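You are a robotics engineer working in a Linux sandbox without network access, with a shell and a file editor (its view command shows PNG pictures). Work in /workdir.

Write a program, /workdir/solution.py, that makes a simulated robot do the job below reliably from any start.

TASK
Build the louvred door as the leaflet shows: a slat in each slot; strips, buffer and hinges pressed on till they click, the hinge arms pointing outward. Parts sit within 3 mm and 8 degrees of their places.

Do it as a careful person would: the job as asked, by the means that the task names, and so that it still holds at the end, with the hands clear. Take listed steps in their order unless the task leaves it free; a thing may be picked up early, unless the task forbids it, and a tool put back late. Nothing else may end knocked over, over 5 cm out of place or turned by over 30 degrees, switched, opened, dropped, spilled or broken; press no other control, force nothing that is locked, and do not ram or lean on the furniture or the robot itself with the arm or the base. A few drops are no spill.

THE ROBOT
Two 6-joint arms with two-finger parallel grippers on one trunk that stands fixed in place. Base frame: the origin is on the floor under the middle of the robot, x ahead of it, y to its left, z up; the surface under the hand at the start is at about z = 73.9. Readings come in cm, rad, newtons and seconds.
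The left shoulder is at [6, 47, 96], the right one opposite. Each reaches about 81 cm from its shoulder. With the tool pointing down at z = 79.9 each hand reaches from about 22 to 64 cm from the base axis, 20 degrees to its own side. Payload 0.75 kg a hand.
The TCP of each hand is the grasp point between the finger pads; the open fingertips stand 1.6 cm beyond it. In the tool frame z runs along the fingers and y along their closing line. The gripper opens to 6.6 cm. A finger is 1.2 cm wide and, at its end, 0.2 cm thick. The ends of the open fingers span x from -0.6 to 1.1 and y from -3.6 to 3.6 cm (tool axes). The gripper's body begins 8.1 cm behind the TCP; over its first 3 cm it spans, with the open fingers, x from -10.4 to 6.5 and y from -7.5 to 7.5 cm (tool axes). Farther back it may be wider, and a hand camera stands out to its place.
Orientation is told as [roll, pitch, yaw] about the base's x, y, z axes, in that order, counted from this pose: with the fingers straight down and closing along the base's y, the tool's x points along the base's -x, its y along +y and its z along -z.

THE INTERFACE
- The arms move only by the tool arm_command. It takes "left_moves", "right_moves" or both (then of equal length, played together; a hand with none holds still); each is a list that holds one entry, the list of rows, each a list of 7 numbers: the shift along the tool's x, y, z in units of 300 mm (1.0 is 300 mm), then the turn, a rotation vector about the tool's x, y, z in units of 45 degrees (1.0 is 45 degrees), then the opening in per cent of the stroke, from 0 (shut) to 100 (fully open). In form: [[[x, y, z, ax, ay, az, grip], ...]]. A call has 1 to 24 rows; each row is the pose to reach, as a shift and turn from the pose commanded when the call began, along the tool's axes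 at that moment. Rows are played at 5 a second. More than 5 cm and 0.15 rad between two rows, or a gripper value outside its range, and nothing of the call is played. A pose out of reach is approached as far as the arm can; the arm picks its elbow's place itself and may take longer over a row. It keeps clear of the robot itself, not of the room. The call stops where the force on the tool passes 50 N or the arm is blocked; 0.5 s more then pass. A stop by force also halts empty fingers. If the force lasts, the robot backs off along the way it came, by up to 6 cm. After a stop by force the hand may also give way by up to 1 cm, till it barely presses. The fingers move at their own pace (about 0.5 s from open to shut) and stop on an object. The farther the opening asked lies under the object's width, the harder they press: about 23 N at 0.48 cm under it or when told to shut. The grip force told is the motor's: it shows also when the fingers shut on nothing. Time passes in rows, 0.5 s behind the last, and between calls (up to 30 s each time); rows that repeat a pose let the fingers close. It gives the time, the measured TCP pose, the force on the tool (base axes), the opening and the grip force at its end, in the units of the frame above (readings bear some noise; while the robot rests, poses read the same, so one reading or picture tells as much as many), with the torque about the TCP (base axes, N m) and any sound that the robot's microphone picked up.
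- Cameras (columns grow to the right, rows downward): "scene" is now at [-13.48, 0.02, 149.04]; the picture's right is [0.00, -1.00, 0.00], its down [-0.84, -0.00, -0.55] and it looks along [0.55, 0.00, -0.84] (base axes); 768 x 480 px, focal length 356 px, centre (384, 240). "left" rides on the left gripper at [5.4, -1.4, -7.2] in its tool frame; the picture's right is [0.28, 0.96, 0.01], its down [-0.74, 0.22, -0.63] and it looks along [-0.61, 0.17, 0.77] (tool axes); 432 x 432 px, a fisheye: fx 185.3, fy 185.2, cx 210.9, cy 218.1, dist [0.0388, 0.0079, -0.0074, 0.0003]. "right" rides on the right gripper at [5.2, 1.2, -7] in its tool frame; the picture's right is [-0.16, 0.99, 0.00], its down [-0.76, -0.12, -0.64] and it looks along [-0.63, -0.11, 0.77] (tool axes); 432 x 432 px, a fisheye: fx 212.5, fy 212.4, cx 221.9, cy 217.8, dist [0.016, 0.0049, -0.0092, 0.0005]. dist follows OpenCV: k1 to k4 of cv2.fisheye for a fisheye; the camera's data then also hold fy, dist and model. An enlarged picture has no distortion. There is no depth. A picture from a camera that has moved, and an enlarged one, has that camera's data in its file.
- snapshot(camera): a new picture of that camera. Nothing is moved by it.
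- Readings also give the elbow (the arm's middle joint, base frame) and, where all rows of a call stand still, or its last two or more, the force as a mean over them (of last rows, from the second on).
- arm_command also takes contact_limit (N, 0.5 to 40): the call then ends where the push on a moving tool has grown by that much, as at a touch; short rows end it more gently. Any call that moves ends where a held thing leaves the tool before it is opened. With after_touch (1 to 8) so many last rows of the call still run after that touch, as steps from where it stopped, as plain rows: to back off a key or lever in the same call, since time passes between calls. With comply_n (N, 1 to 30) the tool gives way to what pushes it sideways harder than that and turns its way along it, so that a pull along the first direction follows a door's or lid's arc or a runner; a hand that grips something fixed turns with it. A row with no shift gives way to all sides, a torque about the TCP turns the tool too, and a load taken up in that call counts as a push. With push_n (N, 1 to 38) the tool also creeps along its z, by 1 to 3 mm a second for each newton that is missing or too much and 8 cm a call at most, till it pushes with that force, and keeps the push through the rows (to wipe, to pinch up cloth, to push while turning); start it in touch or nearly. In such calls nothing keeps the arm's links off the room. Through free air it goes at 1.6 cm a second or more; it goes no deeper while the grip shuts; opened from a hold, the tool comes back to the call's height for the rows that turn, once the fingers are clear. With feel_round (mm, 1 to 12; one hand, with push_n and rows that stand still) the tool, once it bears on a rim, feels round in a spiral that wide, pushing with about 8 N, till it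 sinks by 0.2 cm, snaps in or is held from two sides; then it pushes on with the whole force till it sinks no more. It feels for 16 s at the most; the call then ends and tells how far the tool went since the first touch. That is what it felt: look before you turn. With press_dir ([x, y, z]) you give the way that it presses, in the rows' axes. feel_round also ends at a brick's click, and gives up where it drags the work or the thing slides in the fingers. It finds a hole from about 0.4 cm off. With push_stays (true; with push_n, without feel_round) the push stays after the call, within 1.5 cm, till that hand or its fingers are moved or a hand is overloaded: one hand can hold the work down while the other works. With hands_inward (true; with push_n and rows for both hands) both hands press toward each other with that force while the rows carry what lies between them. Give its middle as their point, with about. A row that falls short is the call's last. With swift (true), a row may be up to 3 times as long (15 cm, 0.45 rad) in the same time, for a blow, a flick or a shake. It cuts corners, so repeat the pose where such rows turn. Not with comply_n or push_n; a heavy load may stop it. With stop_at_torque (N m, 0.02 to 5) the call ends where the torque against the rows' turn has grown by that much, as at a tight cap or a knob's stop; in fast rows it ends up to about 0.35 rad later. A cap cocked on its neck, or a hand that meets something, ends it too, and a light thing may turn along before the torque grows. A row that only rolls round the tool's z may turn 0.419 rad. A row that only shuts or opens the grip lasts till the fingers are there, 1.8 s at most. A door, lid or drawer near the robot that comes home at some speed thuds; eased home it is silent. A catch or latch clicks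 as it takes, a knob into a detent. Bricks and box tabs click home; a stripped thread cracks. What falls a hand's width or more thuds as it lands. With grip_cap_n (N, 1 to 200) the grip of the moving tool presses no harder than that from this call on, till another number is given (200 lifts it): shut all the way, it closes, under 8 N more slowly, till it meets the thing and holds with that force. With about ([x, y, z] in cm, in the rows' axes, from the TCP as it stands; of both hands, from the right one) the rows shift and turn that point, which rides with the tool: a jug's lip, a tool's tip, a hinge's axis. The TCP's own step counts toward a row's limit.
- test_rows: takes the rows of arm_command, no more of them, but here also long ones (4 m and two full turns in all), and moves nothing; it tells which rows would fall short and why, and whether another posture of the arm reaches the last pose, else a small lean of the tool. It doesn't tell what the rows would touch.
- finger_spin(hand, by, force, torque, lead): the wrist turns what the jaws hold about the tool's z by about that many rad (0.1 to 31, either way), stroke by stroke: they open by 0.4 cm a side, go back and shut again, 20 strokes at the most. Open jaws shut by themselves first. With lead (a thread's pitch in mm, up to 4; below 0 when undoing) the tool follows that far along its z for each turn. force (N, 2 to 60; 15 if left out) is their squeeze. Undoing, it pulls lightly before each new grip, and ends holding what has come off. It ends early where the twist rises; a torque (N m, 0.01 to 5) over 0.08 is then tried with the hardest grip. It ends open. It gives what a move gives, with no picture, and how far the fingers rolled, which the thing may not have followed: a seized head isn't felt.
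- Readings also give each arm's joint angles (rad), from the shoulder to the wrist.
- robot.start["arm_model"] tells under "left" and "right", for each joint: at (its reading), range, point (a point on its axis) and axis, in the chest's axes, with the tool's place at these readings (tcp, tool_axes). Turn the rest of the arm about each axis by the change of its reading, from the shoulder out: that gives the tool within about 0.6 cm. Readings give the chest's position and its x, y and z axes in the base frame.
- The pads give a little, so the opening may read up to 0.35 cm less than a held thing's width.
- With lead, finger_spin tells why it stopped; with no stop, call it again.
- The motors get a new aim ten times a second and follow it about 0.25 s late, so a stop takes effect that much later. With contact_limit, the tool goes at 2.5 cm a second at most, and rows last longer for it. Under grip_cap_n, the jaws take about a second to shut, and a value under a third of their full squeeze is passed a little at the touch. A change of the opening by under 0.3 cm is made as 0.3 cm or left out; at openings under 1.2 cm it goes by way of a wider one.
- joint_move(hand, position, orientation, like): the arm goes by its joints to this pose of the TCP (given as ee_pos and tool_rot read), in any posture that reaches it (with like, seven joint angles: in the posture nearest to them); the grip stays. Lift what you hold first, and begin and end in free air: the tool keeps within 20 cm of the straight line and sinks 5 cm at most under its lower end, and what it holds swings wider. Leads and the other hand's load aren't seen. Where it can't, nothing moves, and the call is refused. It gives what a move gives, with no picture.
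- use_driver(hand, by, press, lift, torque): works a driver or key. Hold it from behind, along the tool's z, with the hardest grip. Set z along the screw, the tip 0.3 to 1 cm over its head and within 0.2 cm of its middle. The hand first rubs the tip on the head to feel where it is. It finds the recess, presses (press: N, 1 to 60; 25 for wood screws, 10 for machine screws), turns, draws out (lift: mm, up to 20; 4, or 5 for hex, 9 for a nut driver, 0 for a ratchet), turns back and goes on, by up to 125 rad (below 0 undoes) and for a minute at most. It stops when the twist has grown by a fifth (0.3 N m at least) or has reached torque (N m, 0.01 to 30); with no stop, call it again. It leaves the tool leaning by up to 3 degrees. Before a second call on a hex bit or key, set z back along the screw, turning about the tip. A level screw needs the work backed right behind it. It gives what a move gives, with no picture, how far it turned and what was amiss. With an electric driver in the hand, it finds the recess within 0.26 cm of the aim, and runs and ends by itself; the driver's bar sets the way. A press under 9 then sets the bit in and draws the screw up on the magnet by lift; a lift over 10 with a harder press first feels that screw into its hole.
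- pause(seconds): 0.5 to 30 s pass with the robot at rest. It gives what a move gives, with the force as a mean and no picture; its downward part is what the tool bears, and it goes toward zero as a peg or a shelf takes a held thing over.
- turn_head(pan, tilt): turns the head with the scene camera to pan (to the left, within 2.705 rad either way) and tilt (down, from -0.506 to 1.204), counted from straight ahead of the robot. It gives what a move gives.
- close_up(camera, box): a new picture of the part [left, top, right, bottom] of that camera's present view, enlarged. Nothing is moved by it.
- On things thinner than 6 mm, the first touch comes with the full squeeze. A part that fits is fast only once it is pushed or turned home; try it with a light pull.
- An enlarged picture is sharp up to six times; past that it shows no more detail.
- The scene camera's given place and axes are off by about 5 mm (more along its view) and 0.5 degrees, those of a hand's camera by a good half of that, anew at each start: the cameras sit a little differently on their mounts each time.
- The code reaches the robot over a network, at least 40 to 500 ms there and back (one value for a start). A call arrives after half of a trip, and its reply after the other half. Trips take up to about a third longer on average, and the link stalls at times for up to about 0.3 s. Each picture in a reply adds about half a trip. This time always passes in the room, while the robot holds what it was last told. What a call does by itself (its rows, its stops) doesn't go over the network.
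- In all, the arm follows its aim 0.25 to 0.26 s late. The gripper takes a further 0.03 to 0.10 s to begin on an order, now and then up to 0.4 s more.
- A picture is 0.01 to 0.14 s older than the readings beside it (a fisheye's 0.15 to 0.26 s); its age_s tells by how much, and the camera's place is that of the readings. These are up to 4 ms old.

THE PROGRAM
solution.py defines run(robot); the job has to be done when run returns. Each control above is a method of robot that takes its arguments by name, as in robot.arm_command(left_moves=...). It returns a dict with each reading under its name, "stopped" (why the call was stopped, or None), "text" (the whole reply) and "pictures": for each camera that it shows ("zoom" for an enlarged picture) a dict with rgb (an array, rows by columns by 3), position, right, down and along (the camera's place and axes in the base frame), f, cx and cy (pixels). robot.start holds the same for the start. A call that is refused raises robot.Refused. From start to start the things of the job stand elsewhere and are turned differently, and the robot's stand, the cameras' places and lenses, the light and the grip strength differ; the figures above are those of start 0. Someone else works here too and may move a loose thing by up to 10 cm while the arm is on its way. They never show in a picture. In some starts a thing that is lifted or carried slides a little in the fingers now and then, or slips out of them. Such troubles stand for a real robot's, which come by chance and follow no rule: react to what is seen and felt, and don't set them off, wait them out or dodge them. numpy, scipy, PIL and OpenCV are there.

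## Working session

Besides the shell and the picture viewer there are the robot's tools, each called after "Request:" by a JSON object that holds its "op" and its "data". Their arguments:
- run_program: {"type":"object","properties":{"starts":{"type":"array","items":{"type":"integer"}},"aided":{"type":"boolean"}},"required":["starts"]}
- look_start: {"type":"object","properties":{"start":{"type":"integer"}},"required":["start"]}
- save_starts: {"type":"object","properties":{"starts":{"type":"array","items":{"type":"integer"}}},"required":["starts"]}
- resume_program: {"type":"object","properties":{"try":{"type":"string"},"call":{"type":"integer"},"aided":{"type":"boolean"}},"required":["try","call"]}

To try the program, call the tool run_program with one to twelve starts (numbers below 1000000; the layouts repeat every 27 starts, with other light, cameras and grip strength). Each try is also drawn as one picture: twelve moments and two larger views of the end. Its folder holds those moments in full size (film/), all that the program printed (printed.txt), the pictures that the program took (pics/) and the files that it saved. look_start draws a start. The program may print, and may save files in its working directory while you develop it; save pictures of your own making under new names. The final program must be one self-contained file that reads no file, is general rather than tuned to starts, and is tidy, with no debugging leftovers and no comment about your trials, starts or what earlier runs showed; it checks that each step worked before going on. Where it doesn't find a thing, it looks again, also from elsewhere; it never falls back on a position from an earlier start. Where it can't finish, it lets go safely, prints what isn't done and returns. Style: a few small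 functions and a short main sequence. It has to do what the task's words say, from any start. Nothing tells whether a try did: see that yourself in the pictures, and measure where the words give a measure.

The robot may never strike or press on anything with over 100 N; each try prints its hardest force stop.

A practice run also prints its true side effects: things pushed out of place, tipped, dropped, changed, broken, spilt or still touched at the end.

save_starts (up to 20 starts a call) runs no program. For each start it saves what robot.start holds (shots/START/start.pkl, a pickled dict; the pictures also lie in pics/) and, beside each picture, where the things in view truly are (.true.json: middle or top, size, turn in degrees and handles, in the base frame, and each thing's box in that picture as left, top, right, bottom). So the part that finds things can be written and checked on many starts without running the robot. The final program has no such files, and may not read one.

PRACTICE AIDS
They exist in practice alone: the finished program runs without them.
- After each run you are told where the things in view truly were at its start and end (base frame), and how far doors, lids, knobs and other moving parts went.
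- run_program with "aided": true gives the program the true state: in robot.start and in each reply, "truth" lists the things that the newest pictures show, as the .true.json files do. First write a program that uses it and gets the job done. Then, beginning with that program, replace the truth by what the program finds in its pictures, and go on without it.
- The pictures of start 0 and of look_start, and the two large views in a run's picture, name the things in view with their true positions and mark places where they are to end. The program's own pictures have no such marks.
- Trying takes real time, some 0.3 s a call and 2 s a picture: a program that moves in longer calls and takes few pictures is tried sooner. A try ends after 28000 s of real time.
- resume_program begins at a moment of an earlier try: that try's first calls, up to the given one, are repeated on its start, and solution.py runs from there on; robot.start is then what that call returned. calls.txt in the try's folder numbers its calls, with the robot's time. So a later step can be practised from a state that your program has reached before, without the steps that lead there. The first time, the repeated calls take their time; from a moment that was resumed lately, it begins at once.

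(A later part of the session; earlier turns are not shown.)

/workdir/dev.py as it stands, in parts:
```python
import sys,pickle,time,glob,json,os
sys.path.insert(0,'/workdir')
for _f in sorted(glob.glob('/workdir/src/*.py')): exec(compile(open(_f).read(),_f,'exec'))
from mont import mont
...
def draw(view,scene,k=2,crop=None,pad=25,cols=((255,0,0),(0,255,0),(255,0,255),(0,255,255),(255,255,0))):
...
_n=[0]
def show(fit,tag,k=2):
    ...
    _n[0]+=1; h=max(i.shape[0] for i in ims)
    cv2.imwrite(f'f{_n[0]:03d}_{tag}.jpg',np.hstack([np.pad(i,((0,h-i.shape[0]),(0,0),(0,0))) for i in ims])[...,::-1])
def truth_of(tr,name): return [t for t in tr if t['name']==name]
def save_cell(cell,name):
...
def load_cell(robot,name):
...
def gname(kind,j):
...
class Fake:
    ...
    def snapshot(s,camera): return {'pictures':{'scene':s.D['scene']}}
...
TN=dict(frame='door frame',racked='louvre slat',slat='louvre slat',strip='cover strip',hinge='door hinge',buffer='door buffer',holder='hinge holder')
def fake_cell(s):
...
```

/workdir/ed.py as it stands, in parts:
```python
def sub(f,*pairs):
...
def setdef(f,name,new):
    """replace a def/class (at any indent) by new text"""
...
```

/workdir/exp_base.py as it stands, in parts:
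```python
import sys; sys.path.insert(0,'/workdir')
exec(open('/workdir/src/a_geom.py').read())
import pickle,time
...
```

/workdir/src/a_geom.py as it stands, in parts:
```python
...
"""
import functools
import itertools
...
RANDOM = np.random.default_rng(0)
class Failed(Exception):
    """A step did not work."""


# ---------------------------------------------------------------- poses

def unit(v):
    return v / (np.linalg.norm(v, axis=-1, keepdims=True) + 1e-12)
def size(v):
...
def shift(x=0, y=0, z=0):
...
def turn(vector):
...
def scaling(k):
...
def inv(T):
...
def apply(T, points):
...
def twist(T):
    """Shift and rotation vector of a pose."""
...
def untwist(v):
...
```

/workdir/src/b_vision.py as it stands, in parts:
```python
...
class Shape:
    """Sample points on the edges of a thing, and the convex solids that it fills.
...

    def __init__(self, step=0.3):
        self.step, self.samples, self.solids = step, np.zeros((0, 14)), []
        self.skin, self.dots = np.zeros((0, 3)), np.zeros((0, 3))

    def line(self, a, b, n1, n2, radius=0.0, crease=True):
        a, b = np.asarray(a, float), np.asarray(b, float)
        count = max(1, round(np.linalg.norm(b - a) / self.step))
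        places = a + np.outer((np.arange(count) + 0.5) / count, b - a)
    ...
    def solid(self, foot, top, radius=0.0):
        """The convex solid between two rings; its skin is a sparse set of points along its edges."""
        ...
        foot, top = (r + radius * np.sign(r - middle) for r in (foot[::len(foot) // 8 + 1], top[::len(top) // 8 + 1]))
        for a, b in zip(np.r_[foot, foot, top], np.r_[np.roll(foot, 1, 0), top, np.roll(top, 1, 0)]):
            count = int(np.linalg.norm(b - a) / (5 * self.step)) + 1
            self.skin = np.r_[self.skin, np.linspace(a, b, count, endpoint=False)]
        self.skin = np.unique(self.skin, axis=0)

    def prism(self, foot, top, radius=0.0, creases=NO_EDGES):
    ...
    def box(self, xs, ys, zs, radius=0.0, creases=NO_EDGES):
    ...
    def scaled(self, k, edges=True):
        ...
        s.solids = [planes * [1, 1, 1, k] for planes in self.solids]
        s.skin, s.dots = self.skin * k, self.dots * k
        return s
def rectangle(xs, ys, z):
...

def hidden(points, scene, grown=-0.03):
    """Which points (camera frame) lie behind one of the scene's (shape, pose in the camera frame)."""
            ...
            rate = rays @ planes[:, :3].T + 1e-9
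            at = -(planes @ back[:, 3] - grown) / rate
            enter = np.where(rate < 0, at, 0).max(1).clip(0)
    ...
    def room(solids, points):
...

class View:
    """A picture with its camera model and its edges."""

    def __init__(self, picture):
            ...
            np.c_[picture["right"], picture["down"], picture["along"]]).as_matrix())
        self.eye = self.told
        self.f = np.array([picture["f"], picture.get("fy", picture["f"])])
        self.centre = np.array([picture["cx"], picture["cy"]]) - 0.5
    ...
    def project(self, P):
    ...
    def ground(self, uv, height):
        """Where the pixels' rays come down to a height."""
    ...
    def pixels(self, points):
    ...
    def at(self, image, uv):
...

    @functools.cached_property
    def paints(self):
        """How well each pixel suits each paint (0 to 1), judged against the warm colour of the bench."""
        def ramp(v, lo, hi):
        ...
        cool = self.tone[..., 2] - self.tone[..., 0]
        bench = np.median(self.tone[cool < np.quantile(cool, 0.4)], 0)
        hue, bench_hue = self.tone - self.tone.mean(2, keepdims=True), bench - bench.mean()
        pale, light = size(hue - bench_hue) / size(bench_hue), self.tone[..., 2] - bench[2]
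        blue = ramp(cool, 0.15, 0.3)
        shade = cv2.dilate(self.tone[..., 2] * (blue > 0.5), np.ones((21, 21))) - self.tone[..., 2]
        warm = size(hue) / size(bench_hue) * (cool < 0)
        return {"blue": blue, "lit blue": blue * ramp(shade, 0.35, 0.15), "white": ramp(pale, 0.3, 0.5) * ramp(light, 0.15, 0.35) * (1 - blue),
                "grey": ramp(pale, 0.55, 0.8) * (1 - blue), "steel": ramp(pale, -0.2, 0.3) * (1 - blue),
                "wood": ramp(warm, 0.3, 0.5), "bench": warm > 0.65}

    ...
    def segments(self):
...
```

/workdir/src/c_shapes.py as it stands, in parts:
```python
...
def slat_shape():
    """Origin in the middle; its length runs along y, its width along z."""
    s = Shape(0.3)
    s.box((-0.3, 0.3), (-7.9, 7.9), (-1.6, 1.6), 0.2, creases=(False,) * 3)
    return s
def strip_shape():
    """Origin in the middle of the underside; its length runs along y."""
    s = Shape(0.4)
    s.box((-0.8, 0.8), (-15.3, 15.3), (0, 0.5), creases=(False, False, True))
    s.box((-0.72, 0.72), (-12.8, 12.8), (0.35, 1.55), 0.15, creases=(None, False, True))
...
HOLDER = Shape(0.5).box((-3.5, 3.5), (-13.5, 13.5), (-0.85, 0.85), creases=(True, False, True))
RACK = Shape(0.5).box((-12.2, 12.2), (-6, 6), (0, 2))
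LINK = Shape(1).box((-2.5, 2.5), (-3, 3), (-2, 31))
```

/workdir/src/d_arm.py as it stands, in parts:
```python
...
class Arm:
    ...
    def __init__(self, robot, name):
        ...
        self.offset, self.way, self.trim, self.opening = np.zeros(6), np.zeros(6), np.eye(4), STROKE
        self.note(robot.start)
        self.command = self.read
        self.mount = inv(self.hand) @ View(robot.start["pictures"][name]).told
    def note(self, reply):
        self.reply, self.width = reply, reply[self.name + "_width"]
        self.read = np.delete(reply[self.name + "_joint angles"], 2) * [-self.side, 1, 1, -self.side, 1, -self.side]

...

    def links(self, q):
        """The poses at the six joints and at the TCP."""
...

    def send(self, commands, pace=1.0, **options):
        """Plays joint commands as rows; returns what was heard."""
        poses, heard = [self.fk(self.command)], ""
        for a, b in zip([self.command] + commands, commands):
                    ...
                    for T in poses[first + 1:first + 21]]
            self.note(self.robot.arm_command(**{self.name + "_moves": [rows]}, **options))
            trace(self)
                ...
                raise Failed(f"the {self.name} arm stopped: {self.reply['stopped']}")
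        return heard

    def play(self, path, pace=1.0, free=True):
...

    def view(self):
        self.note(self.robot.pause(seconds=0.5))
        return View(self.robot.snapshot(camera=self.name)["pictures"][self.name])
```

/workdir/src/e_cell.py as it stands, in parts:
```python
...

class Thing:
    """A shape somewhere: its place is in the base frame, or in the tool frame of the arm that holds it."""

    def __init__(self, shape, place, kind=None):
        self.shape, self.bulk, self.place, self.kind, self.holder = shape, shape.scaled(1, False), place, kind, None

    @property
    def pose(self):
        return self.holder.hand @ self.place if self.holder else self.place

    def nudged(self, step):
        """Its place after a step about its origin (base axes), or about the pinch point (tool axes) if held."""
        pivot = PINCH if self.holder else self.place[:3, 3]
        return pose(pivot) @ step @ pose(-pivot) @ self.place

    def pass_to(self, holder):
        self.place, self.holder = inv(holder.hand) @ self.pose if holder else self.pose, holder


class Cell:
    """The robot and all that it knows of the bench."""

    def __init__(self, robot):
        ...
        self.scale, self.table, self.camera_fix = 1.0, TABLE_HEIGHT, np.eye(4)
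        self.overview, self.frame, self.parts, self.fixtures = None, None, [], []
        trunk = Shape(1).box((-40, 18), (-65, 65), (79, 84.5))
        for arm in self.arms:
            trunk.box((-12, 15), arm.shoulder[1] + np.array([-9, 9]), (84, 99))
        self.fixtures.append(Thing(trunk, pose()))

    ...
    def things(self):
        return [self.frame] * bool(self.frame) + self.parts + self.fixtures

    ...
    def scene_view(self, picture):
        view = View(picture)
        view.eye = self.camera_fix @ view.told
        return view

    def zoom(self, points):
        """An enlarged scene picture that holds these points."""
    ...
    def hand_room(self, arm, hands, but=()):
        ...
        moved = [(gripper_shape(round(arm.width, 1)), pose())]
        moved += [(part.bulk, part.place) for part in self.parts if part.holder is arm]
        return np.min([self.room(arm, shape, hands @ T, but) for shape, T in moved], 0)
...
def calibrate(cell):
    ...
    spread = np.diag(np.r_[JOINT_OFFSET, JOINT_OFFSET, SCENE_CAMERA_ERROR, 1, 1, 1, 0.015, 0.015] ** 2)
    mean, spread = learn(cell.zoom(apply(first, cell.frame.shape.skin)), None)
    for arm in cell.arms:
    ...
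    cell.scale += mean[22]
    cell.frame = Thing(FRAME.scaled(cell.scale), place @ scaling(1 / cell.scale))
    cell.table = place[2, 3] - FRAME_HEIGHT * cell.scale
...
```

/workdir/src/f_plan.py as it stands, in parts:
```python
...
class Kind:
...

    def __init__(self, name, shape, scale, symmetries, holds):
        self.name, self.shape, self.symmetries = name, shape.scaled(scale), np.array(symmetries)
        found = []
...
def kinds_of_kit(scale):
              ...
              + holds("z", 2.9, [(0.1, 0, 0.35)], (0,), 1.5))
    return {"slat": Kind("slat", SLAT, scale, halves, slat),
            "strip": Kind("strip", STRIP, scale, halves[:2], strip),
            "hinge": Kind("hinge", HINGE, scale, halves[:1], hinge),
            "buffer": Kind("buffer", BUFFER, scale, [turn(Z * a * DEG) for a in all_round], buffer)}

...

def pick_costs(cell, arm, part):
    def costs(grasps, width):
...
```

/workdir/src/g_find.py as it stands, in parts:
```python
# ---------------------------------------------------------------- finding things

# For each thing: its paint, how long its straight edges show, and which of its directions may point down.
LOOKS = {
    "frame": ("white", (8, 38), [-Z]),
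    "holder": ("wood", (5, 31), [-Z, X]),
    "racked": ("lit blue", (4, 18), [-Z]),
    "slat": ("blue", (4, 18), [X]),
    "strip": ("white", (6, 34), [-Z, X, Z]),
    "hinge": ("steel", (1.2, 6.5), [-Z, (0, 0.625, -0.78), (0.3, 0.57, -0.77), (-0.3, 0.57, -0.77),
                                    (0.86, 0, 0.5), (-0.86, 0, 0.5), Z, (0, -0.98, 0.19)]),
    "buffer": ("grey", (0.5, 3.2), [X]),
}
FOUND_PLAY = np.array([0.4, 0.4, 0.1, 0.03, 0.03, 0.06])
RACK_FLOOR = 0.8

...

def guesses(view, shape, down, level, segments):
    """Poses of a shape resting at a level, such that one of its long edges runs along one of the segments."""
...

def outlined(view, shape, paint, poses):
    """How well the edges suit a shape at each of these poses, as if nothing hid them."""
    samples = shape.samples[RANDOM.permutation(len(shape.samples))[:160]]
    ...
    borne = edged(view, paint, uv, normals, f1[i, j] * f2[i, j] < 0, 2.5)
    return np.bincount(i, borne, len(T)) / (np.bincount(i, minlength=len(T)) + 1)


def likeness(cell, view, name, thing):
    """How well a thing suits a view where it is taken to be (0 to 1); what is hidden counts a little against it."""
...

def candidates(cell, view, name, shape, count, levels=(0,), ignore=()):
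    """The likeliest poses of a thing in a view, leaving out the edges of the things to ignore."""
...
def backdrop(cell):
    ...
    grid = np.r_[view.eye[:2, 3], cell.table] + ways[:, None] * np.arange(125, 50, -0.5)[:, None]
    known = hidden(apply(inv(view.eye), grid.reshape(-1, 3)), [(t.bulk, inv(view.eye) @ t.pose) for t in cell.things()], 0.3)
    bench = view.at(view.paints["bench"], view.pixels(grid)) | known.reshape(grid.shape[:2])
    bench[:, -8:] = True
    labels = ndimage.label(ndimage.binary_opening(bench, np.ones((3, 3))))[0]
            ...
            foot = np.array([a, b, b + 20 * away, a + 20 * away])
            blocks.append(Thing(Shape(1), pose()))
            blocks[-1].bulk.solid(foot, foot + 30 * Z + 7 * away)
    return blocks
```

View /workdir/v/a.png

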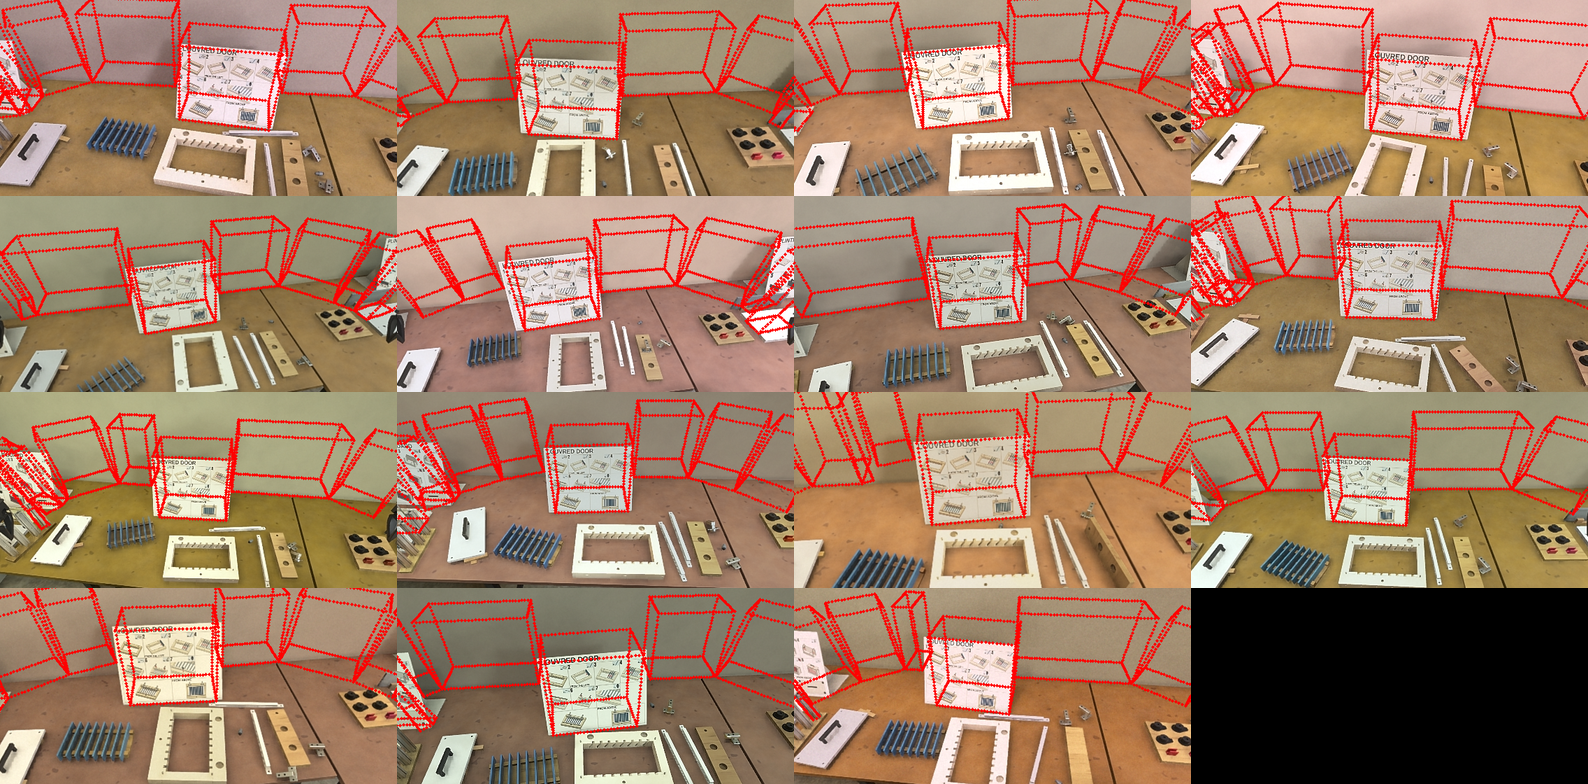

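```bash
cd /workdir
python - <<'E'
from ed import *
# --- shapes: per-solid hulls, finer short edges
sub('src/b_vision.py','''    def __init__(self, step=0.3):
        self.step, self.samples, self.solids = step, np.zeros((0, 14)), []
''','''    def __init__(self, step=0.3, short_step=None):
        self.step, self.short_step, self.samples, self.solids, self.hulls = step, short_step, np.zeros((0, 14)), [], []
''','count = max(1, round(np.linalg.norm(b - a) / self.step))','count = max(1, round(size(b - a) / (self.short_step if self.short_step and size(b - a) < 4 else self.step)))',
'''        for a, b in zip(np.r_[foot, foot, top], np.r_[np.roll(foot, 1, 0), top, np.roll(top, 1, 0)]):
            count = int(np.linalg.norm(b - a) / (5 * self.step)) + 1
            self.skin = np.r_[self.skin, np.linspace(a, b, count, endpoint=False)]
        self.skin = np.unique(self.skin, axis=0)
''','''        edges = zip(np.r_[foot, foot, top], np.r_[np.roll(foot, 1, 0), top, np.roll(top, 1, 0)])
        self.hulls.append(np.concatenate([np.linspace(a, b, int(size(b - a) / (5 * self.step)) + 1, False) for a, b in edges]))
        self.skin = np.unique(np.r_[self.skin, self.hulls[-1]], axis=0)
        return self
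''','s.skin, s.dots = self.skin * k, self.dots * k','s.skin, s.dots, s.hulls = self.skin * k, self.dots * k, [hull * k for hull in self.hulls]',
'def hidden(points, scene, grown=-0.03):','def hidden(points, scene):','(planes @ back[:, 3] - grown)','(planes @ back[:, 3] + 0.03)',
'''    """A picture with its camera model and its edges."""
''','''    """A picture, its camera's true pose (eye), the arm that it rides on, and the arms' bodies at that time."""
''','        self.eye = self.told\n','        self.eye, self.arm, self.bodies = self.told, None, []\n',
'''    @functools.cached_property
    def paints(self):''','''    def covered(self, things):
        """Which pixels these things cover, with a little to spare."""
        mask = np.zeros(self.size[::-1], np.uint8)
        for thing in things:
            for P in (apply(inv(self.eye) @ thing.pose, hull) for hull in thing.shape.hulls):
                if np.all(unit(P)[:, 2] > 0.2):
                    cv2.fillConvexPoly(mask, cv2.convexHull(self.project(P).round().astype(np.int32)), 1)
        return cv2.dilate(mask, np.ones((7, 7))) > 0

    @functools.cached_property
    def bench(self):
        """The tone of the bench, which is what shows warmest."""
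        tones = self.tone[::4, ::4]
        cool = tones[..., 2] - tones[..., 0]
        return np.median(tones[cool <= np.quantile(cool, 0.3)], 0)

    @functools.cached_property
    def paints(self):''',
'''        bench = np.median(self.tone[cool < np.quantile(cool, 0.4)], 0)
        hue, bench_hue = self.tone - self.tone.mean(2, keepdims=True), bench - bench.mean()
        pale, light = size(hue - bench_hue) / size(bench_hue), self.tone[..., 2] - bench[2]
''','''        pale, light = size(hue(self.tone - self.bench)) / size(hue(self.bench)), self.tone[..., 2] - self.bench[2]
''','warm = size(hue) / size(bench_hue) * (cool < 0)','warm = size(hue(self.tone)) / size(hue(self.bench)) * (cool < 0)',', "bench": warm > 0.65}','}',
', judged against the warm colour of the bench.','.',
'class View:','''def hue(tone):
    return tone - tone.mean(-1, keepdims=True)


class View:''')
sub('src/c_shapes.py','s = Shape(0.3)\n','s = Shape(0.35, 0.14)\n','s = Shape(0.4)\n','s = Shape(0.5, 0.15)\n')
# --- arm
sub('src/d_arm.py','''        self.note(robot.start)
''','''        self.clicked = False
        self.note(robot.start)
''','''        self.read = np.delete(''','''        self.clicked |= any(word in str(reply.get("heard")) for word in ("snap", "click"))
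        self.read = np.delete(''','''    def links(self, q):''','''    pose = hand

    def links(self, q):''','"""Plays joint commands as rows; returns what was heard."""','"""Plays joint commands as rows."""',
'poses, heard = [self.fk(self.command)], ""','poses = [self.fk(self.command)]','        return heard\n','',', pace=1.0, **options):',', pace=1.0):','[rows]}, **options))','[rows]}))')
setdef('src/d_arm.py','torques','''
    def press(self, point, forces):
        """Presses a point straight down, harder and harder, till there is a click. Each joint gives its own share."""
        rest = self.command
        arms = np.array([np.cross(point - T[:3, 3], -Z) @ T[:3, :3] @ axis for T, axis in zip(self.links(self.q), AXES)])
        for force in forces:
            felt = size(self.reply.get(self.name + "_mean force", self.reply[self.name + "_contact_force"]))
            log("   press", force, felt, self.clicked)
            if self.clicked or felt > 46:
                break
            self.send([rest + force * arms / STIFFNESS] * 3)
        self.send([rest])
''')
setdef('src/d_arm.py','view','''
    def view(self):
        self.note(self.robot.pause(seconds=0.5))
        view = View(self.robot.snapshot(camera=self.name)["pictures"][self.name])
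        view.eye, view.arm = self.hand @ self.mount, self
        return view
''')
# --- cell
setdef('src/e_cell.py','Thing','''
class Thing:
    """A shape somewhere: its place is in the base frame, or in that of its holder (an arm or the door frame)."""

    def __init__(self, name, shape, place):
        self.name, self.shape, self.bulk, self.place = name, shape, shape.scaled(1, False), place
        self.kind = self.holder = self.grasp = self.width = None
        self.doubtful = False

    @property
    def pose(self):
        return self.holder.pose @ self.place if self.holder else self.place

    @property
    def skin(self):
        return apply(self.pose, self.shape.skin)

    def nudged(self, step):
        """Its place after a step about its origin (base axes), or about the pinch point (tool axes) if held."""
        pivot = PINCH if self.holder else self.place[:3, 3]
        return pose(pivot) @ step @ pose(-pivot) @ self.place
''')
sub('src/e_cell.py','''        self.overview, self.frame, self.parts, self.fixtures = None, None, [], []
''','''        self.overview, self.frame, self.kinds, self.parts, self.fixtures = None, None, {}, [], []
        self.last_seen = None
''','self.fixtures.append(Thing(trunk, pose()))','self.trunk = Thing("trunk", trunk, pose())',
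'return [self.frame] * bool(self.frame) + self.parts + self.fixtures','''return [self.trunk] + [self.frame] * bool(self.frame) + self.parts + self.fixtures

    def held_by(self, *holders):
        return [part for part in self.parts if part.holder in holders]''',
'[(part.bulk, part.place) for part in self.parts if part.holder is arm]','[(part.bulk, part.place) for part in self.held_by(arm)]',
'cell.zoom(apply(first, cell.frame.shape.skin))','cell.zoom(cell.frame.skin)','cell.frame = Thing(FRAME.scaled','cell.frame = Thing("frame", FRAME.scaled')
setdef('src/e_cell.py','bodies','''
    def bodies(self, *arms):
        """The grippers, then the links."""
        return ([(gripper_shape(round(arm.width, 1)), arm.hand) for arm in arms]
                + [(LINK, T) for arm in arms for T in arm.links(arm.q)[1:3]])

    def hand_view(self, arm):
        view = arm.view()
        view.bodies = self.bodies(*self.arms)
        return view
''')
sub('src/e_cell.py','        view.eye = self.camera_fix @ view.told\n','        view.eye, view.bodies = self.camera_fix @ view.told, self.bodies(*self.arms)\n')
setdef('src/e_cell.py','fit','''
    def fit(self, loose, views, live=True):
        """A fit of the loose things, each with its sigma. Live views show the hands as they are now, and fit them too."""
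        def scenes(x):
            steps = [untwist(v) for v in x.reshape(-1, 6)]
            hands = {arm: T @ step for (arm, T), step in zip(wrists.items(), steps[len(loose):])}
            world = [(thing.shape, hands.get(thing.holder, np.eye(4)) @ thing.nudged(step))
                     for thing, step in zip(loose, steps)]
            world += [(gripper_shape(round(arm.width, 1)), T) for arm, T in hands.items()] + still
            backs = [inv(hands[view.arm] @ view.arm.mount if view.arm in hands else view.eye) for view in views]
            return [[(shape, back @ T) for shape, T in world + view.bodies[len(hands):]] for view, back in zip(views, backs)]

        wrists = {arm: arm.fk(arm.q) for arm in self.arms if live}
        still = [(thing.bulk, thing.pose) for thing in self.things() if thing not in loose]
        return Fit(views, scenes, np.concatenate([*loose.values()] + [HAND_PLAY] * len(wrists)))
''')
# --- finder
setdef('src/g_find.py','painted','''
def painted(view, shape, paint, poses, unseen):
    """How well the colours suit a shape at each of these poses; unseen(points) tells which points don't count."""
    T = inv(view.eye) @ poses
    points = apply(T, spots(shape, paint))
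    seen = ~unseen(points.reshape(-1, 3)).reshape(points.shape[:2]) + 1e-6
    share = np.average(view.at(view.paints[paint], view.project(points)), 1, seen) * (3 * seen.mean(1)).clip(0, 1)
    if not len(shape.dots):
        return share
    tone = np.average(view.at(view.tone, view.project(points)).mean(2), 1, seen)
    dots = apply(T, shape.dots)
    black = ((tone[:, None] - view.at(view.tone, view.project(dots)).mean(2)) / 0.2).clip(0, 1)
    black[unseen(dots.reshape(-1, 3)).reshape(black.shape)] = 0.7
    facing = (4 * -np.sum(T[:, :3, 2] * unit(T[:, :3, 3]), 1) + 4 * (paint == "grey")).clip(0, 1)
    return share * (0.9 + facing * (0.5 * black.mean(1) - 0.4))
''')
sub('src/g_find.py','def guesses(','''def spots(shape, paint):
    """Points just inside a shape, where its paint shows."""
    rims = shape.samples[size(shape.samples[:, 6:9] - shape.samples[:, 9:12]) > 0.1]
    if paint == "lit blue":
        rims = rims[rims[:, 2] > rims[:, 2].max() - 0.05]
    return surface(rims[np.linspace(0, len(rims) - 1, 24).astype(int)], 0.25)


def guesses(''','def outlined(view, shape, paint, poses):','def outlined(view, shape, paint, poses, covered):',
', as if nothing hid them.','; covered ones count a little against it.',
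'''    return np.bincount(i, borne, len(T)) / (np.bincount(i, minlength=len(T)) + 1)''',
'''    seen = ~view.at(covered, uv) & view.shows(uv)
    return np.bincount(i, borne * seen, len(T)) / (np.bincount(i, 0.4 + 0.6 * seen, len(T)) + 1)''')
setdef('src/g_find.py','likeness','''
def likeness(cell, thing, views):
    """How well a thing suits the views where it is taken to be (0 to 1); what is hidden counts a little against it."""
    paint, borne, expected = LOOKS[thing.name].paint, 0.0, 3.0
    for view in views:
        others = [(t.bulk, t.pose) for t in cell.things() if t is not thing] + view.bodies
        unseen = functools.partial(hidden, scene=[(shape, inv(view.eye) @ T) for shape, T in others])
        T = inv(view.eye) @ thing.pose
        P, along, rim = view.edges(thing.shape, T)
        seen = ~unseen(apply(T, P))
        colours = painted(view, thing.shape, paint, thing.pose[None], lambda P: unseen(P) | ~view.shows(view.project(P)))
        borne += colours[0] * edged(view, paint, *view.place(T, P[seen], along[seen]), rim[seen], 2.0).sum()
        expected += seen.sum() + 0.2 * np.sum(~seen) / len(views)
    return borne / expected
''')
setdef('src/g_find.py','candidates','''
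def candidates(cell, view, name, shape, count, levels, known, area):
    """The likeliest poses of a thing in an area of a view, away from the known things."""
    paint, (shortest, longest), downs, _ = LOOKS[name]
    covered, ends = view.covered(known), view.ground(view.segments, cell.table + 1 + np.mean(levels))
    middles, lengths = ends.mean(1)[:, :2], size(ends[:, 0] - ends[:, 1])
    keep = (lengths > shortest) & (lengths < longest) & np.all(middles.clip(*area) == middles, 1)
    keep &= ~view.at(covered, view.segments.mean(1))
    keep &= ~hidden(apply(inv(view.eye), ends.mean(1)), [(body, inv(view.eye) @ T) for body, T in view.bodies])
    poses, scores, best = np.zeros((0, 4, 4)), np.zeros(0), []
    for down, level in itertools.product(downs if keep.any() else (), levels):
        more = guesses(view, shape, down, cell.table + level, view.segments[keep])
        colours = painted(view, shape, paint, more, lambda P: view.at(covered, view.project(P)))
        good = np.argsort(-colours)[:min(6000, np.sum(colours > 0.3))]
        poses = np.r_[poses, more[good]]
        scores = np.r_[scores, colours[good] * outlined(view, shape, paint, more[good], covered)]
    points = apply(poses, shape.skin.mean(0)[None])[:, 0]
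    while len(best) < count and np.any(scores > 0.1):
        i = np.argmax(scores)
        best.append(Thing(name, shape, poses[i]))
        apart = size(points - points[i])
        axes = np.sum(poses[:, :3, :3] * poses[i, :3, :3], 1)
        alike = axes[:, 2] > 0.9 if name == "buffer" else (axes if name in ("hinge", "frame") else np.abs(axes)).min(1) > 0.97
        scores = scores * np.where(apart < 2.5, np.where(alike & (apart < 0.15 * longest), 0, 0.9), 1)
    return best
''')
setdef('src/g_find.py','settle','''
def find(cell, name, shape, count, views, levels=(0,), known=None, area=WORK_AREA, play=FOUND_PLAY):
    """Up to count things of a kind that the views show, the best first."""
    known, rated, found = cell.things() if known is None else known, [], []
    for view in views * (count > 0):
        for thing in candidates(cell, view, name, shape, count + 10, levels, known, area):
            thing.place = thing.nudged(untwist(cell.fit({thing: play}, views, live=False).refine().x))
            rated.append((likeness(cell, thing, views), thing))
    for score, thing in sorted(rated, key=lambda pair: -pair[0]):
        taken = views[0].at(views[0].covered(found), views[0].pixels(apply(thing.pose, spots(shape, LOOKS[name].paint))))
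        if score > LOOKS[name].least and taken.mean() < 0.4 and len(found) < count:
            found.append(thing)
    log("find", name, count, [("*" if t in found else "") + "%d" % (100 * s) for s, t in sorted(rated, key=lambda p: -p[0])[:count + 4]], *[t.pose[:3, 3].round(1) for t in found[:2]])
    return found
''')
sub('src/g_find.py','''    known = hidden(apply(inv(view.eye), grid.reshape(-1, 3)), [(t.bulk, inv(view.eye) @ t.pose) for t in cell.things()], 0.3)
    bench = view.at(view.paints["bench"], view.pixels(grid)) | known.reshape(grid.shape[:2])
''','''    tones = view.at(view.tone, view.pixels(grid))
    white = np.median(view.at(view.tone, view.pixels(apply(cell.frame.pose, spots(cell.frame.shape, "white")))), 0)
    bench = size(hue(tones - view.bench)) < size(hue(tones - white))
    bench |= view.at(view.covered(cell.things(), 1), view.pixels(grid))
''','''            blocks.append(Thing(Shape(1), pose()))
            blocks[-1].bulk.solid(foot, foot + 30 * Z + 7 * away)
''','''            blocks.append(Thing("backdrop", Shape(1).solid(foot, foot + 30 * Z + 7 * away), pose()))
''')
sub('src/b_vision.py','def covered(self, things):','def covered(self, things, spare=3):','with a little to spare.','with some to spare.','np.ones((7, 7))) > 0','np.ones((3, 3)), iterations=spare) > 0')
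s=open('src/g_find.py').read()
s='''# ---------------------------------------------------------------- finding things

# A thing's paint, how long its straight edges show, its directions that may point down, and the least likeness.
Look = collections.namedtuple("Look", "paint lengths downs least")
HINGE_DOWNS = [-Z, (0, 0.62, -0.78), (0.3, 0.57, -0.77), (-0.3, 0.57, -0.77), (0.86, 0, 0.5), (-0.86, 0, 0.5), Z, (0, -1, 0.2)]
LOOKS = {
    "frame": Look("white", (8, 40), [-Z], 0.25),
    "holder": Look("wood", (5, 31), [-Z, X], 0.66),
    "racked slat": Look("lit blue", (4, 18), [-Z], 0.62),
    "slat": Look("blue", (4, 20), [X], 0.5),
    "strip": Look("white", (6, 36), [-Z, X, Z], 0.6),
    "hinge": Look("steel", (1.2, 7), HINGE_DOWNS, 0.5),
    "buffer": Look("grey", (0.5, 3.2), [X], 0.33),
}
'''+s[s.index('FOUND_PLAY = '):]+'''def find_frame(cell):
    """Finds the door frame; the first time, its size too."""
    view, shapes = cell.panorama(), [cell.frame.shape] if cell.frame else [FRAME.scaled(k) for k in (0.95, 1, 1.05)]
    fits = []
    for shape in shapes:
        for guess in candidates(cell, view, "frame", shape, 3, (0,), [cell.trunk], WORK_AREA):
            def place(x, T=guess.place):
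                return pose(x[:3]) @ T @ turn(Z * x[3])

            fit = Fit([view], lambda x: [[(shape, inv(view.eye) @ place(x) @ scaling(1 + x[4]))]],
                      [0.6, 0.6, 0.01, 0.03, 0.001 if cell.frame else 0.02]).search().refine()
            fits.append((fit.match(0), place(fit.x), (1 + fit.x[4]) * shape.skin.max() / FRAME.skin.max()))
    match, place, scale = max(fits, key=lambda entry: entry[0], default=(0, None, None))
    log("frame", sorted(round(float(f[0]), 2) for f in fits), scale)
    if match < 0.4:
        raise Failed("the door frame is not to be seen")
    if not cell.frame:
        cell.scale, cell.frame = scale, Thing("frame", FRAME.scaled(scale), place)
    cell.frame.place = place


def missing(cell, kind):
    return kind.count - sum(part.kind is kind for part in cell.parts)


def enlist(cell, kind, parts, doubtful):
    for part in parts:
        part.kind, part.doubtful = kind, doubtful
    cell.parts += parts


def survey(cell):
    """Forgets where the loose things were and finds them anew with the scene camera."""
    cell.look_round()
    view, slat = cell.panorama(), cell.kinds["slat"]
    cell.parts, cell.fixtures = [part for part in cell.parts if part.holder], []
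    racked = find(cell, "racked slat", slat.shape, missing(cell, slat), [view], (RACK_FLOOR,))
    enlist(cell, slat, racked, False)
    cell.fixtures += [Thing("rack", RACK_BAY.scaled(cell.scale), part.place) for part in racked]
    cell.fixtures += backdrop(cell)
    for name, kind in cell.kinds.items():
        enlist(cell, kind, find(cell, name, kind.shape, missing(cell, kind), [view]), True)
    cell.fixtures += find(cell, "holder", HOLDER.scaled(cell.scale), 1, [view])
    show_things(cell, view, "survey")


def look_about(cell, kind, point, reach):
    """Looks for a part about a point, with a hand's camera from two sides and with the scene camera."""
    hands = {arm: vantages(cell, arm, point, 11 + reach / 2) for arm in cell.arms}
    arm = max(cell.arms, key=lambda arm: len(hands[arm]))
    park(cell, cell.other(arm))
    area, views, hands = point[:2] + [[-reach], [reach]], [], hands[arm]
    scene = cell.zoom(rectangle(*area.T, point[2]))
    ways, used = unit(apply(hands, arm.mount[None, :3, 3])[:, 0] - point), [unit(scene.eye[:3, 3] - point)]
    for _ in range(min(2, len(hands))):
        best = np.argmax(np.min([size(ways - way) for way in used], 0).clip(0, 0.7) + 1.5 * ways[:, 2])
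        travel(cell, arm, hands[best])
        views, used = views + [cell.hand_view(arm)], used + [ways[best]]
    found = find(cell, kind.name, kind.shape, 1, views + [scene], area=area, play=FOUND_PLAY * [1, 1, 3, 3, 3, 1])
    enlist(cell, kind, found, False)
    show_things(cell, views + [scene], "about", found)
    return found


def next_part(cell, kind):
    """A part of this kind that is in a hand, or whose place is sure."""
    for part in sorted(cell.held_by(*cell.arms, None), key=lambda part: (not part.holder, part.doubtful, abs(part.pose[1, 3]))):
        if part.kind is kind and not part.doubtful:
            return part
        if part.kind is kind:
            cell.parts.remove(part)
            if look_about(cell, kind, part.skin.mean(0), size(part.shape.skin).max() + 2):
                return cell.parts[-1]
    grid = [np.array([x, y, cell.table]) for x in (22, 42, 62) for y in (-48, -24, 0, 24, 48)]
    last = cell.frame.pose[:3, 3] if cell.last_seen is None else np.r_[cell.last_seen[:2], cell.table]
    for point in sorted([last] + grid, key=lambda point: size(point - last)):
        if look_about(cell, kind, point, 16):
            return cell.parts[-1]
    raise Lost(f"a {kind.name} is nowhere to be seen")


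'''
open('src/g_find.py','w').write(s)
sub('src/a_geom.py','import functools','import collections\nimport functools','''    """A step did not work."""
''','''    """A step did not work."""


class Lost(Exception):
    """There is no way to go on."""
''')
sub('src/c_shapes.py','RACK = Shape(0.5).box((-12.2, 12.2), (-6, 6), (0, 2))','RACK_BAY = Shape(1).box((-1.7, 1.7), (-6, 6), (-2.4, -1.7)).box((-1.7, 1.7), (-6, -4.6), (-2.4, -0.4)).box((-1.7, 1.7), (4.6, 6), (-2.4, -0.4))')
sub('src/e_cell.py','''    def zoom(self''','''    def look_round(self):
        self.overview = self.scene_view(self.robot.snapshot(camera="scene")["pictures"]["scene"])

    def zoom(self''')
sub('src/f_plan.py','def __init__(self, name, shape, scale, symmetries, holds):\n        self.name, self.shape, self.symmetries = name,','def __init__(self, name, count, shape, scale, symmetries, holds):\n        self.name, self.count, self.shape, self.symmetries = name, count,',
'Kind("slat",','Kind("slat", 8,','Kind("strip",','Kind("strip", 2,','Kind("hinge",','Kind("hinge", 2,','Kind("buffer",','Kind("buffer", 1,')
setdef('src/f_plan.py','pick_costs','''
def pick_costs(cell, arm, part, skew):
    def costs(grasps, width):
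        hands = part.pose @ grasps @ skew
        return reach_costs(cell, arm, hands, Z, min(width + SPARE, STROKE), [part]) + 6 * hands[..., 2, 1] ** 2

    return part.kind.for_grasps(costs)


def choose_pick(cell, part, to_go):
    """The arm, the grasp, its width, and a skew of the hand against it, for a part that is hard to get at."""
    best = (np.inf,)
    for attempt in range(60):
        angles = RANDOM.uniform(-1, 1, 3) * [0.4, 0.15, 0.4] * min(1, attempt / 15)
        skew = pose(PINCH) @ turn(angles) @ pose(-PINCH)
        costs = np.array([pick_costs(cell, arm, part, skew) + to_go[arm] for arm in cell.arms]) + 12 * size(angles[::2])
        if costs.min() < best[0]:
            best = (costs.min(), *cheapest(costs), skew)
        if best[0] < min(costs.min() for costs in to_go.values()) + 12 + attempt / 4:
            break
    if not np.isfinite(best[0]):
        raise Failed(f"no hand can get at the {part.kind.name}")
    _, side, symmetry, index, skew = best
    log("pick", cell.arms[side].name, gname(part.kind, index), best[0], attempt, twist(skew)[3:])
    return cell.arms[side], part.kind.grasps[symmetry, index], part.kind.widths[index], skew
''')
E
cat > src/h_skills.py <<'E'
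# ---------------------------------------------------------------- handling

LYING_PLAY = np.array([0.3, 0.3, 0.15, 0.015, 0.015, 0.03])
HELD_PLAY = np.array([0.25, 0.04, 0.25, 0.025, 0.06, 0.015])
SLIPPED = np.array([4, 1, 3, 1, 4, 1])


def look(cell, loose, arms, tag=""):
    """Measures the loose things anew with these hands' cameras and the scene camera."""
    part = next(iter(loose))
    views = [cell.hand_view(arm) for arm in arms] + [cell.zoom(part.skin)]
    if part.holder:
        slip = twist(pose(-PINCH) @ part.place @ part.grasp @ pose(PINCH)) * [1, 0.5, 1, 0.5, 1, 0.5]
        part.place = pose(PINCH) @ untwist(slip) @ pose(-PINCH) @ inv(part.grasp)
    fits = [cell.fit(loose, views).refine(), cell.fit(loose, views).search().refine()]
    if part.holder and max(fit.match(0) for fit in fits) < 0.65:
        fits += [cell.fit({**loose, part: HELD_PLAY * SLIPPED}, views).search().search().refine() for _ in range(2)]
    fit = max(fits, key=lambda fit: fit.score)
    cell.accept(loose, fit)
    show(fit, tag)
    log("look", tag, fits.index(fit), " ".join("%d/%d" % (fit.found[k], fit.seen[k]) for k in fit.seen), "like", *[likeness(cell, thing, views) for thing in loose], *fit.x.reshape(-1, 6)[:len(loose)])
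    for index, thing in enumerate(loose):
        if fit.match(index) < 0.42 or likeness(cell, thing, views) < 0.25:
            raise Failed(f"the {thing.name} is not where it should be")


def approach(arm, goal, way, distances):
    """Nears a hand pose along one line, in steps that each make good the last one's error."""
    for distance in distances:
        arm.slide(backed(goal, way * distance))
    log("   err", distance, twist(inv(backed(goal, way * distance)) @ arm.hand))


def close_on(arm, part, grasp, width):
    arm.grip(0)
    log("closed", arm.width, width)
    if not width - 0.45 < arm.width < width + 0.6:
        raise Failed(f"the {part.kind.name} is not between the {arm.name} fingers")
    part.name, part.holder, part.place, part.grasp, part.width = part.kind.name, arm, inv(grasp), grasp, width


def pick(cell, part, to_go):
    arm, grasp, width, skew = choose_pick(cell, part, to_go)
    park(cell, cell.other(arm))
    arm.grip(width + SPARE)
    travel(cell, arm, backed(part.pose @ grasp @ skew, 4 * Z))
    look(cell, {part: LYING_PLAY}, [arm], "pick")
    approach(arm, part.pose @ grasp @ skew, Z, (2.6, 1.6, 0.5, 0))
    close_on(arm, part, grasp, width)
    arm.slide(backed(arm.hand, 5 * Z))
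    look(cell, {part: HELD_PLAY}, [arm], "lifted")


E
python - <<'E'
import subprocess
old='''def meeting_place(cell, part, grasp):
    """A pose of the part in free air at which both hands reach their grasps with ease."""
    giver, taker = part.holder, cell.other(part.holder)
    places = np.tile(np.eye(4), (3000, 1, 1))
    places[:, :3, :3] = Rotation.random(len(places), RANDOM).as_matrix()
    places[:, :3, 3] = RANDOM.uniform((30, -8, 90), (42, 8, 102), (len(places), 3))
    places = places @ inv(grasp)
    costs = np.zeros(len(places))
    for arm, hands in ((giver, places @ inv(part.place)), (taker, places @ grasp), (taker, places @ grasp @ shift(z=-6))):
        margin = arm.margin(hands)
        costs += np.where(margin > 0.1, 1 / margin.clip(0.1), np.inf) + 2 * arm.side * hands[:, 1, 2]
        costs += 0.3 * np.abs(arm.ik(hands)[:, 3:] - [0, 1.3, arm.q[5]]).sum(1)
    for i in np.argsort(costs)[:np.isfinite(costs).sum()]:
        if min(cell.hand_room(giver, places[[i]] @ inv(part.place)), cell.room(giver, gripper_shape(3), places[[i]] @ grasp)) > 4:
            return places[i]
    raise Failed("there is no place for a hand-over")


def hand_over(cell, part, grasp, width):
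    giver, taker = part.holder, cell.other(part.holder)
    park(cell, taker)
    travel(cell, giver, meeting_place(cell, part, grasp) @ inv(part.place))
    taker.grip(width + SPARE)
    travel(cell, taker, part.pose @ grasp @ shift(z=-5))
    look(cell, {part: HELD_PLAY}, cell.arms, "meet")
    goal = part.pose @ grasp
    approach(taker, goal, -goal[:3, 2], (2, 0.4, 0))
    close_on(taker, part, grasp, width)
    giver.grip(giver.width + SPARE)
    giver.slide(giver.hand @ shift(z=-5))
    look(cell, {part: HELD_PLAY}, cell.arms, "taken")
    park(cell, giver)


def bring(cell, part, seat):
    """Picks the part up and passes it between the hands till one can seat it; returns the seat as it is turned then."""
    kind, to_go = part.kind, costs_to_go(cell, part, seat)
    if not part.holder:
        pick(cell, part, to_go)
    for _ in range(5):
        arm, held = part.holder, inv(part.place)
        like = cheapest(np.abs(kind.grasps - held).sum((2, 3)))[1]
        direct = seat_costs(cell, arm, part, seat, kind.symmetries @ held, part.width) + kind.costs[like]
        swaps = kind.swap_costs(held, part.width) + to_go[cell.other(arm)]
        if direct.min() < swaps.min():
            return seat @ kind.symmetries[np.argmin(direct)]
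        symmetry, index = cheapest(swaps)
        log("swap", gname(kind, index))
        hand_over(cell, part, kind.grasps[symmetry, index], kind.widths[index])
    raise Failed(f"no hand can seat the {kind.name}")


def misfit(cell, part, seat):
    """How far the part's farthest point lies from where the seat would have it."""
    return size(part.skin - apply(cell.frame.pose @ seat, part.shape.skin)).max()


def enter(cell, part, seat, way, mouth, depths):
    """Lines the held part up at the height of the seat's mouth and leads it in; tries again where it meets the rim."""
    def goal():
        return cell.frame.pose @ seat @ inv(part.place)

    def measure(tag):
        look(cell, {part: HELD_PLAY * 0.7, cell.frame: FRAME_PLAY}, [arm], tag)

    arm = part.holder
    park(cell, cell.other(arm))
    travel(cell, arm, backed(goal(), way * (mouth + 3)))
    for _ in range(4):
        approach(arm, goal(), way, [mouth + 1.7])
        measure("hover")
        approach(arm, goal(), way, [mouth + 1.1, mouth + 0.7])
        measure("hover")
        approach(arm, goal(), way, [mouth + 0.25])
        for depth in depths:
            arm.slide(backed(goal(), way * depth), free=False)
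            log("   rel", depth, twist(inv(cell.frame.pose @ seat) @ part.pose), force(arm))
        measure("in")
        log("   misfit", misfit(cell, part, seat), twist(inv(cell.frame.pose @ seat) @ part.pose))
        if arm.clicked or misfit(cell, part, seat) < mouth - 0.45:
            return
        arm.slide(backed(arm.hand, way * 2.5))
    raise Failed(f"the {part.name} does not go in")


def let_go(cell, part):
    """Opens the fingers and draws them back."""
    arm = part.holder
    part.place, part.holder = part.pose, None
    widths = [part.width + spare for spare in (1.4, 1.1, 0.8, 0.6)]
    arm.grip(next((w for w in widths if cell.room(arm, gripper_shape(round(w, 1)), arm.hand[None], [part]) > 0.1), widths[-1]))
    withdraw(cell, arm)
    return arm


def withdraw(cell, arm):
    """Moves the hand a little on the straight way that has most room."""
    back = -arm.hand[:3, 2]
    ways = unit(np.array([Z, back, Z + 0.99 * back] + [back + 0.7 * k * arm.hand[:3, 0] for k in (-1, 1)]))
    hands = [np.array([backed(arm.hand, way * d) for d in (0.7, 1.5, 2.5, 4)]) for way in ways]
    merits = [cell.hand_room(arm, path).clip(None, 1.5).sum() - 9 * (arm.margin(path).min() < 0) for path in hands]
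    arm.slide(hands[np.argmax(merits)][-1])


def slot_in(cell, part, seat):
    """Slides a slat down its slots."""
    way, mouth = cell.frame.pose[:3, :3] @ seat[:3, 2], 3.65 * cell.scale
    seat = bring(cell, part, seat)
    enter(cell, part, seat, way, mouth, [mouth - 0.4, mouth - 1.1])
    arm, depths = part.holder, np.array([0.4, 0.7, 1.0, 1.3, 1.6])
    hands = np.array([backed(cell.frame.pose @ seat @ inv(part.place), way * depth) for depth in depths])
    free = cell.room(arm, gripper_shape(round(part.width + 0.8, 1)), hands) > 0.15
    log("   depth", depths[free])
    arm.slide(hands[np.argmax(free) if free.any() else -1], free=False)
    let_go(cell, part)
    return arm, seat


def press_on(cell, part, seat):
    """Sets a strip, hinge or buffer on its seat and presses it till it clicks."""
    seat = bring(cell, part, seat)
    arm = part.holder
    arm.clicked = False
    enter(cell, part, seat, Z, 1.1 * cell.scale, [0.9, 0.5, 0.1])
    arm.press(apply(arm.hand, PINCH) if part.name == "strip" else part.pose[:3, 3], (8, 16, 23, 29, 33, 36))
    let_go(cell, part)
    if not arm.clicked:
        raise Failed(f"the {part.name} has not clicked")
    return arm, seat


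def confirm(cell, part, arm, seat):
    """Checks by eye that the part sits in its seat."""
    part.place = cell.frame.pose @ seat
    look(cell, {part: LYING_PLAY, cell.frame: FRAME_PLAY}, [arm], "seated")
    log("   misfit", misfit(cell, part, seat), twist(inv(cell.frame.pose @ seat) @ part.pose))
    if misfit(cell, part, seat) > 0.6:
        raise Failed(f"the {part.name} does not sit in its seat")
    part.holder, part.place = cell.frame, seat


def recover(cell):
    """After a mishap: sees what the hands still hold, gets them clear, and looks the bench over anew."""
    for arm in sorted(cell.arms, key=lambda arm: len(cell.held_by(arm))):
        for part in cell.held_by(arm):
            arm.grip(0)
            if arm.width < 0.15:
                cell.last_seen = part.pose[:3, 3]
                cell.parts.remove(part)
        if not cell.held_by(arm):
            arm.grip(max(arm.opening, arm.width + SPARE * (arm.opening == 0)))
        if cell.hand_room(arm, arm.hand[None]) < 3:
            withdraw(cell, arm)
        park(cell, arm)
    find_frame(cell)
    survey(cell)


'''
open('/workdir/src/h_skills.py','a').write(old)
open('/workdir/src/z_main.py','w').write('''# ---------------------------------------------------------------- the job

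def prepare(cell):
    for arm in cell.arms:
        park(cell, arm)
    cell.robot.turn_head(pan=0, tilt=0.88)
    cell.look_round()
    find_frame(cell)
    cell.fixtures = backdrop(cell)
    calibrate(cell)
    cell.kinds = kinds_of_kit(cell.scale)
    survey(cell)


def mount(cell, name, seat):
    """Fills one seat, with a fresh look at the bench after each mishap."""
    for attempt in range(5):
        try:
            if attempt:
                recover(cell)
            part = next_part(cell, cell.kinds[name])
            confirm(cell, part, *(slot_in if name == "slat" else press_on)(cell, part, seat))
            return
        except Failed as mishap:
            reason = mishap
            failed(cell, mishap)
    raise Lost(reason)


def run(robot):
    cell = Cell(robot)
    prepare(cell)
    for name, seat in seats(cell.scale):
        mount(cell, name, seat)
''')
E
python - <<'E'
from ed import *
setdef('dev.py','log','''
LOG=[sys.stdout]; CALLS=[0]
def log(*a): print('%4d'%CALLS[0],*[round(float(v),2) if isinstance(v,(float,np.floating)) else v for v in a],flush=True,file=LOG[0])
''')
open('dev.py','a').write('''
def show_things(cell,views,tag,things=None):
    views=views if isinstance(views,list) else [views]; ims=[]
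    for v in views:
        ims.append(draw(v,[(t.shape if things is None or t in things else t.bulk,inv(v.eye)@t.pose) for t in cell.things()],1 if v.size[0]>800 else 2 if v.dist is not None else 1.8))
    _n[0]+=1; h=max(i.shape[0] for i in ims)
    cv2.imwrite(f'f{CALLS[0]:04d}_{tag}.jpg',np.hstack([np.pad(i,((0,h-i.shape[0]),(0,0),(0,0))) for i in ims])[...,::-1])
def failed(cell,e):
    log('FAILED',e); print(CALLS[0],'FAILED',str(e)[:110])
    if cell.robot.truth: log('   truth',[(t['name'][-6:],t['centre'],t['yaw'],t['tilt']) for t in cell.robot.truth if t['name'] in TN.values()])
class Counting:
    def __init__(s,robot): s.r=robot; s.start=robot.start; s.Refused=robot.Refused; s.truth=None
    def __getattr__(s,n):
        def call(**k):
            CALLS[0]+=1; r=getattr(s.r,n)(**k)
            if r.get('truth') and r.get('pictures'): s.truth=r['truth']
            return r
        return call
def dev_run(robot,resume=None,call=0):
    robot=Counting(robot); LOG[0]=open('log.txt','w'); t=time.time(); CALLS[0]=call
    if resume: cell=load_cell(robot,f'/workdir/runs/{resume}/cell{call}.pkl')
    else: cell=Cell(robot); prepare(cell)
    try:
        for name,seat in seats(cell.scale)[len(cell.held_by(cell.frame)):]:
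            save_cell(cell,f'cell{CALLS[0]}.pkl'); log('=====',name,len(cell.held_by(cell.frame)))
            mount(cell,name,seat)
        for arm in cell.arms: park(cell,arm)
    except Lost as e: print('LOST',e); log('LOST',e)
    print('seated',len(cell.held_by(cell.frame)),'real %d cpu %d'%(time.time()-t,time.process_time()))
''')
sub('dev.py',"cv2.imwrite(f'f{_n[0]:03d}_{tag}.jpg'","cv2.imwrite(f'f{CALLS[0]:04d}_{tag}.jpg'",'import sys,pickle,time,glob,json,os\n',"import sys,pickle,time,glob,json,os\nos.environ['OPENBLAS_NUM_THREADS']='1'\n")
E
cat > t15.py <<'E'
from dev import *
os.chdir('/tmp')
for s in map(int,sys.argv[1:]):
    cell=fake_cell(s); t=time.time(); print('start',s,cell.scale); CALLS[0]=s
    c2=Cell(cell.robot); c2.arms=cell.arms; c2.look_round(); find_frame(c2); print(twist(inv(cell.frame.pose)@c2.frame.pose),time.time()-t)
    cell.kinds=kinds_of_kit(cell.scale); survey(cell); print(time.time()-t)
E
python t15.py 3 4 10 12
```

```text
Traceback (most recent call last):
  File "/workdir/t15.py", line 4, in <module>
    cell=fake_cell(s); t=time.time(); print('start',s,cell.scale); CALLS[0]=s
  File "/workdir/dev.py", line 120, in fake_cell
    F=shift(*t['centre'][:2],z+3.4*k)@turn(Z*t['yaw']*DEG); cell.frame=Thing(FRAME.scaled(k),F); v=cell.zoom(apply(F,FRAME.skin*1.2))
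                                                                       ~~~~~^^^^^^^^^^^^^^^^^^^
TypeError: Thing.__init__() missing 1 required positional argument: 'place'
```

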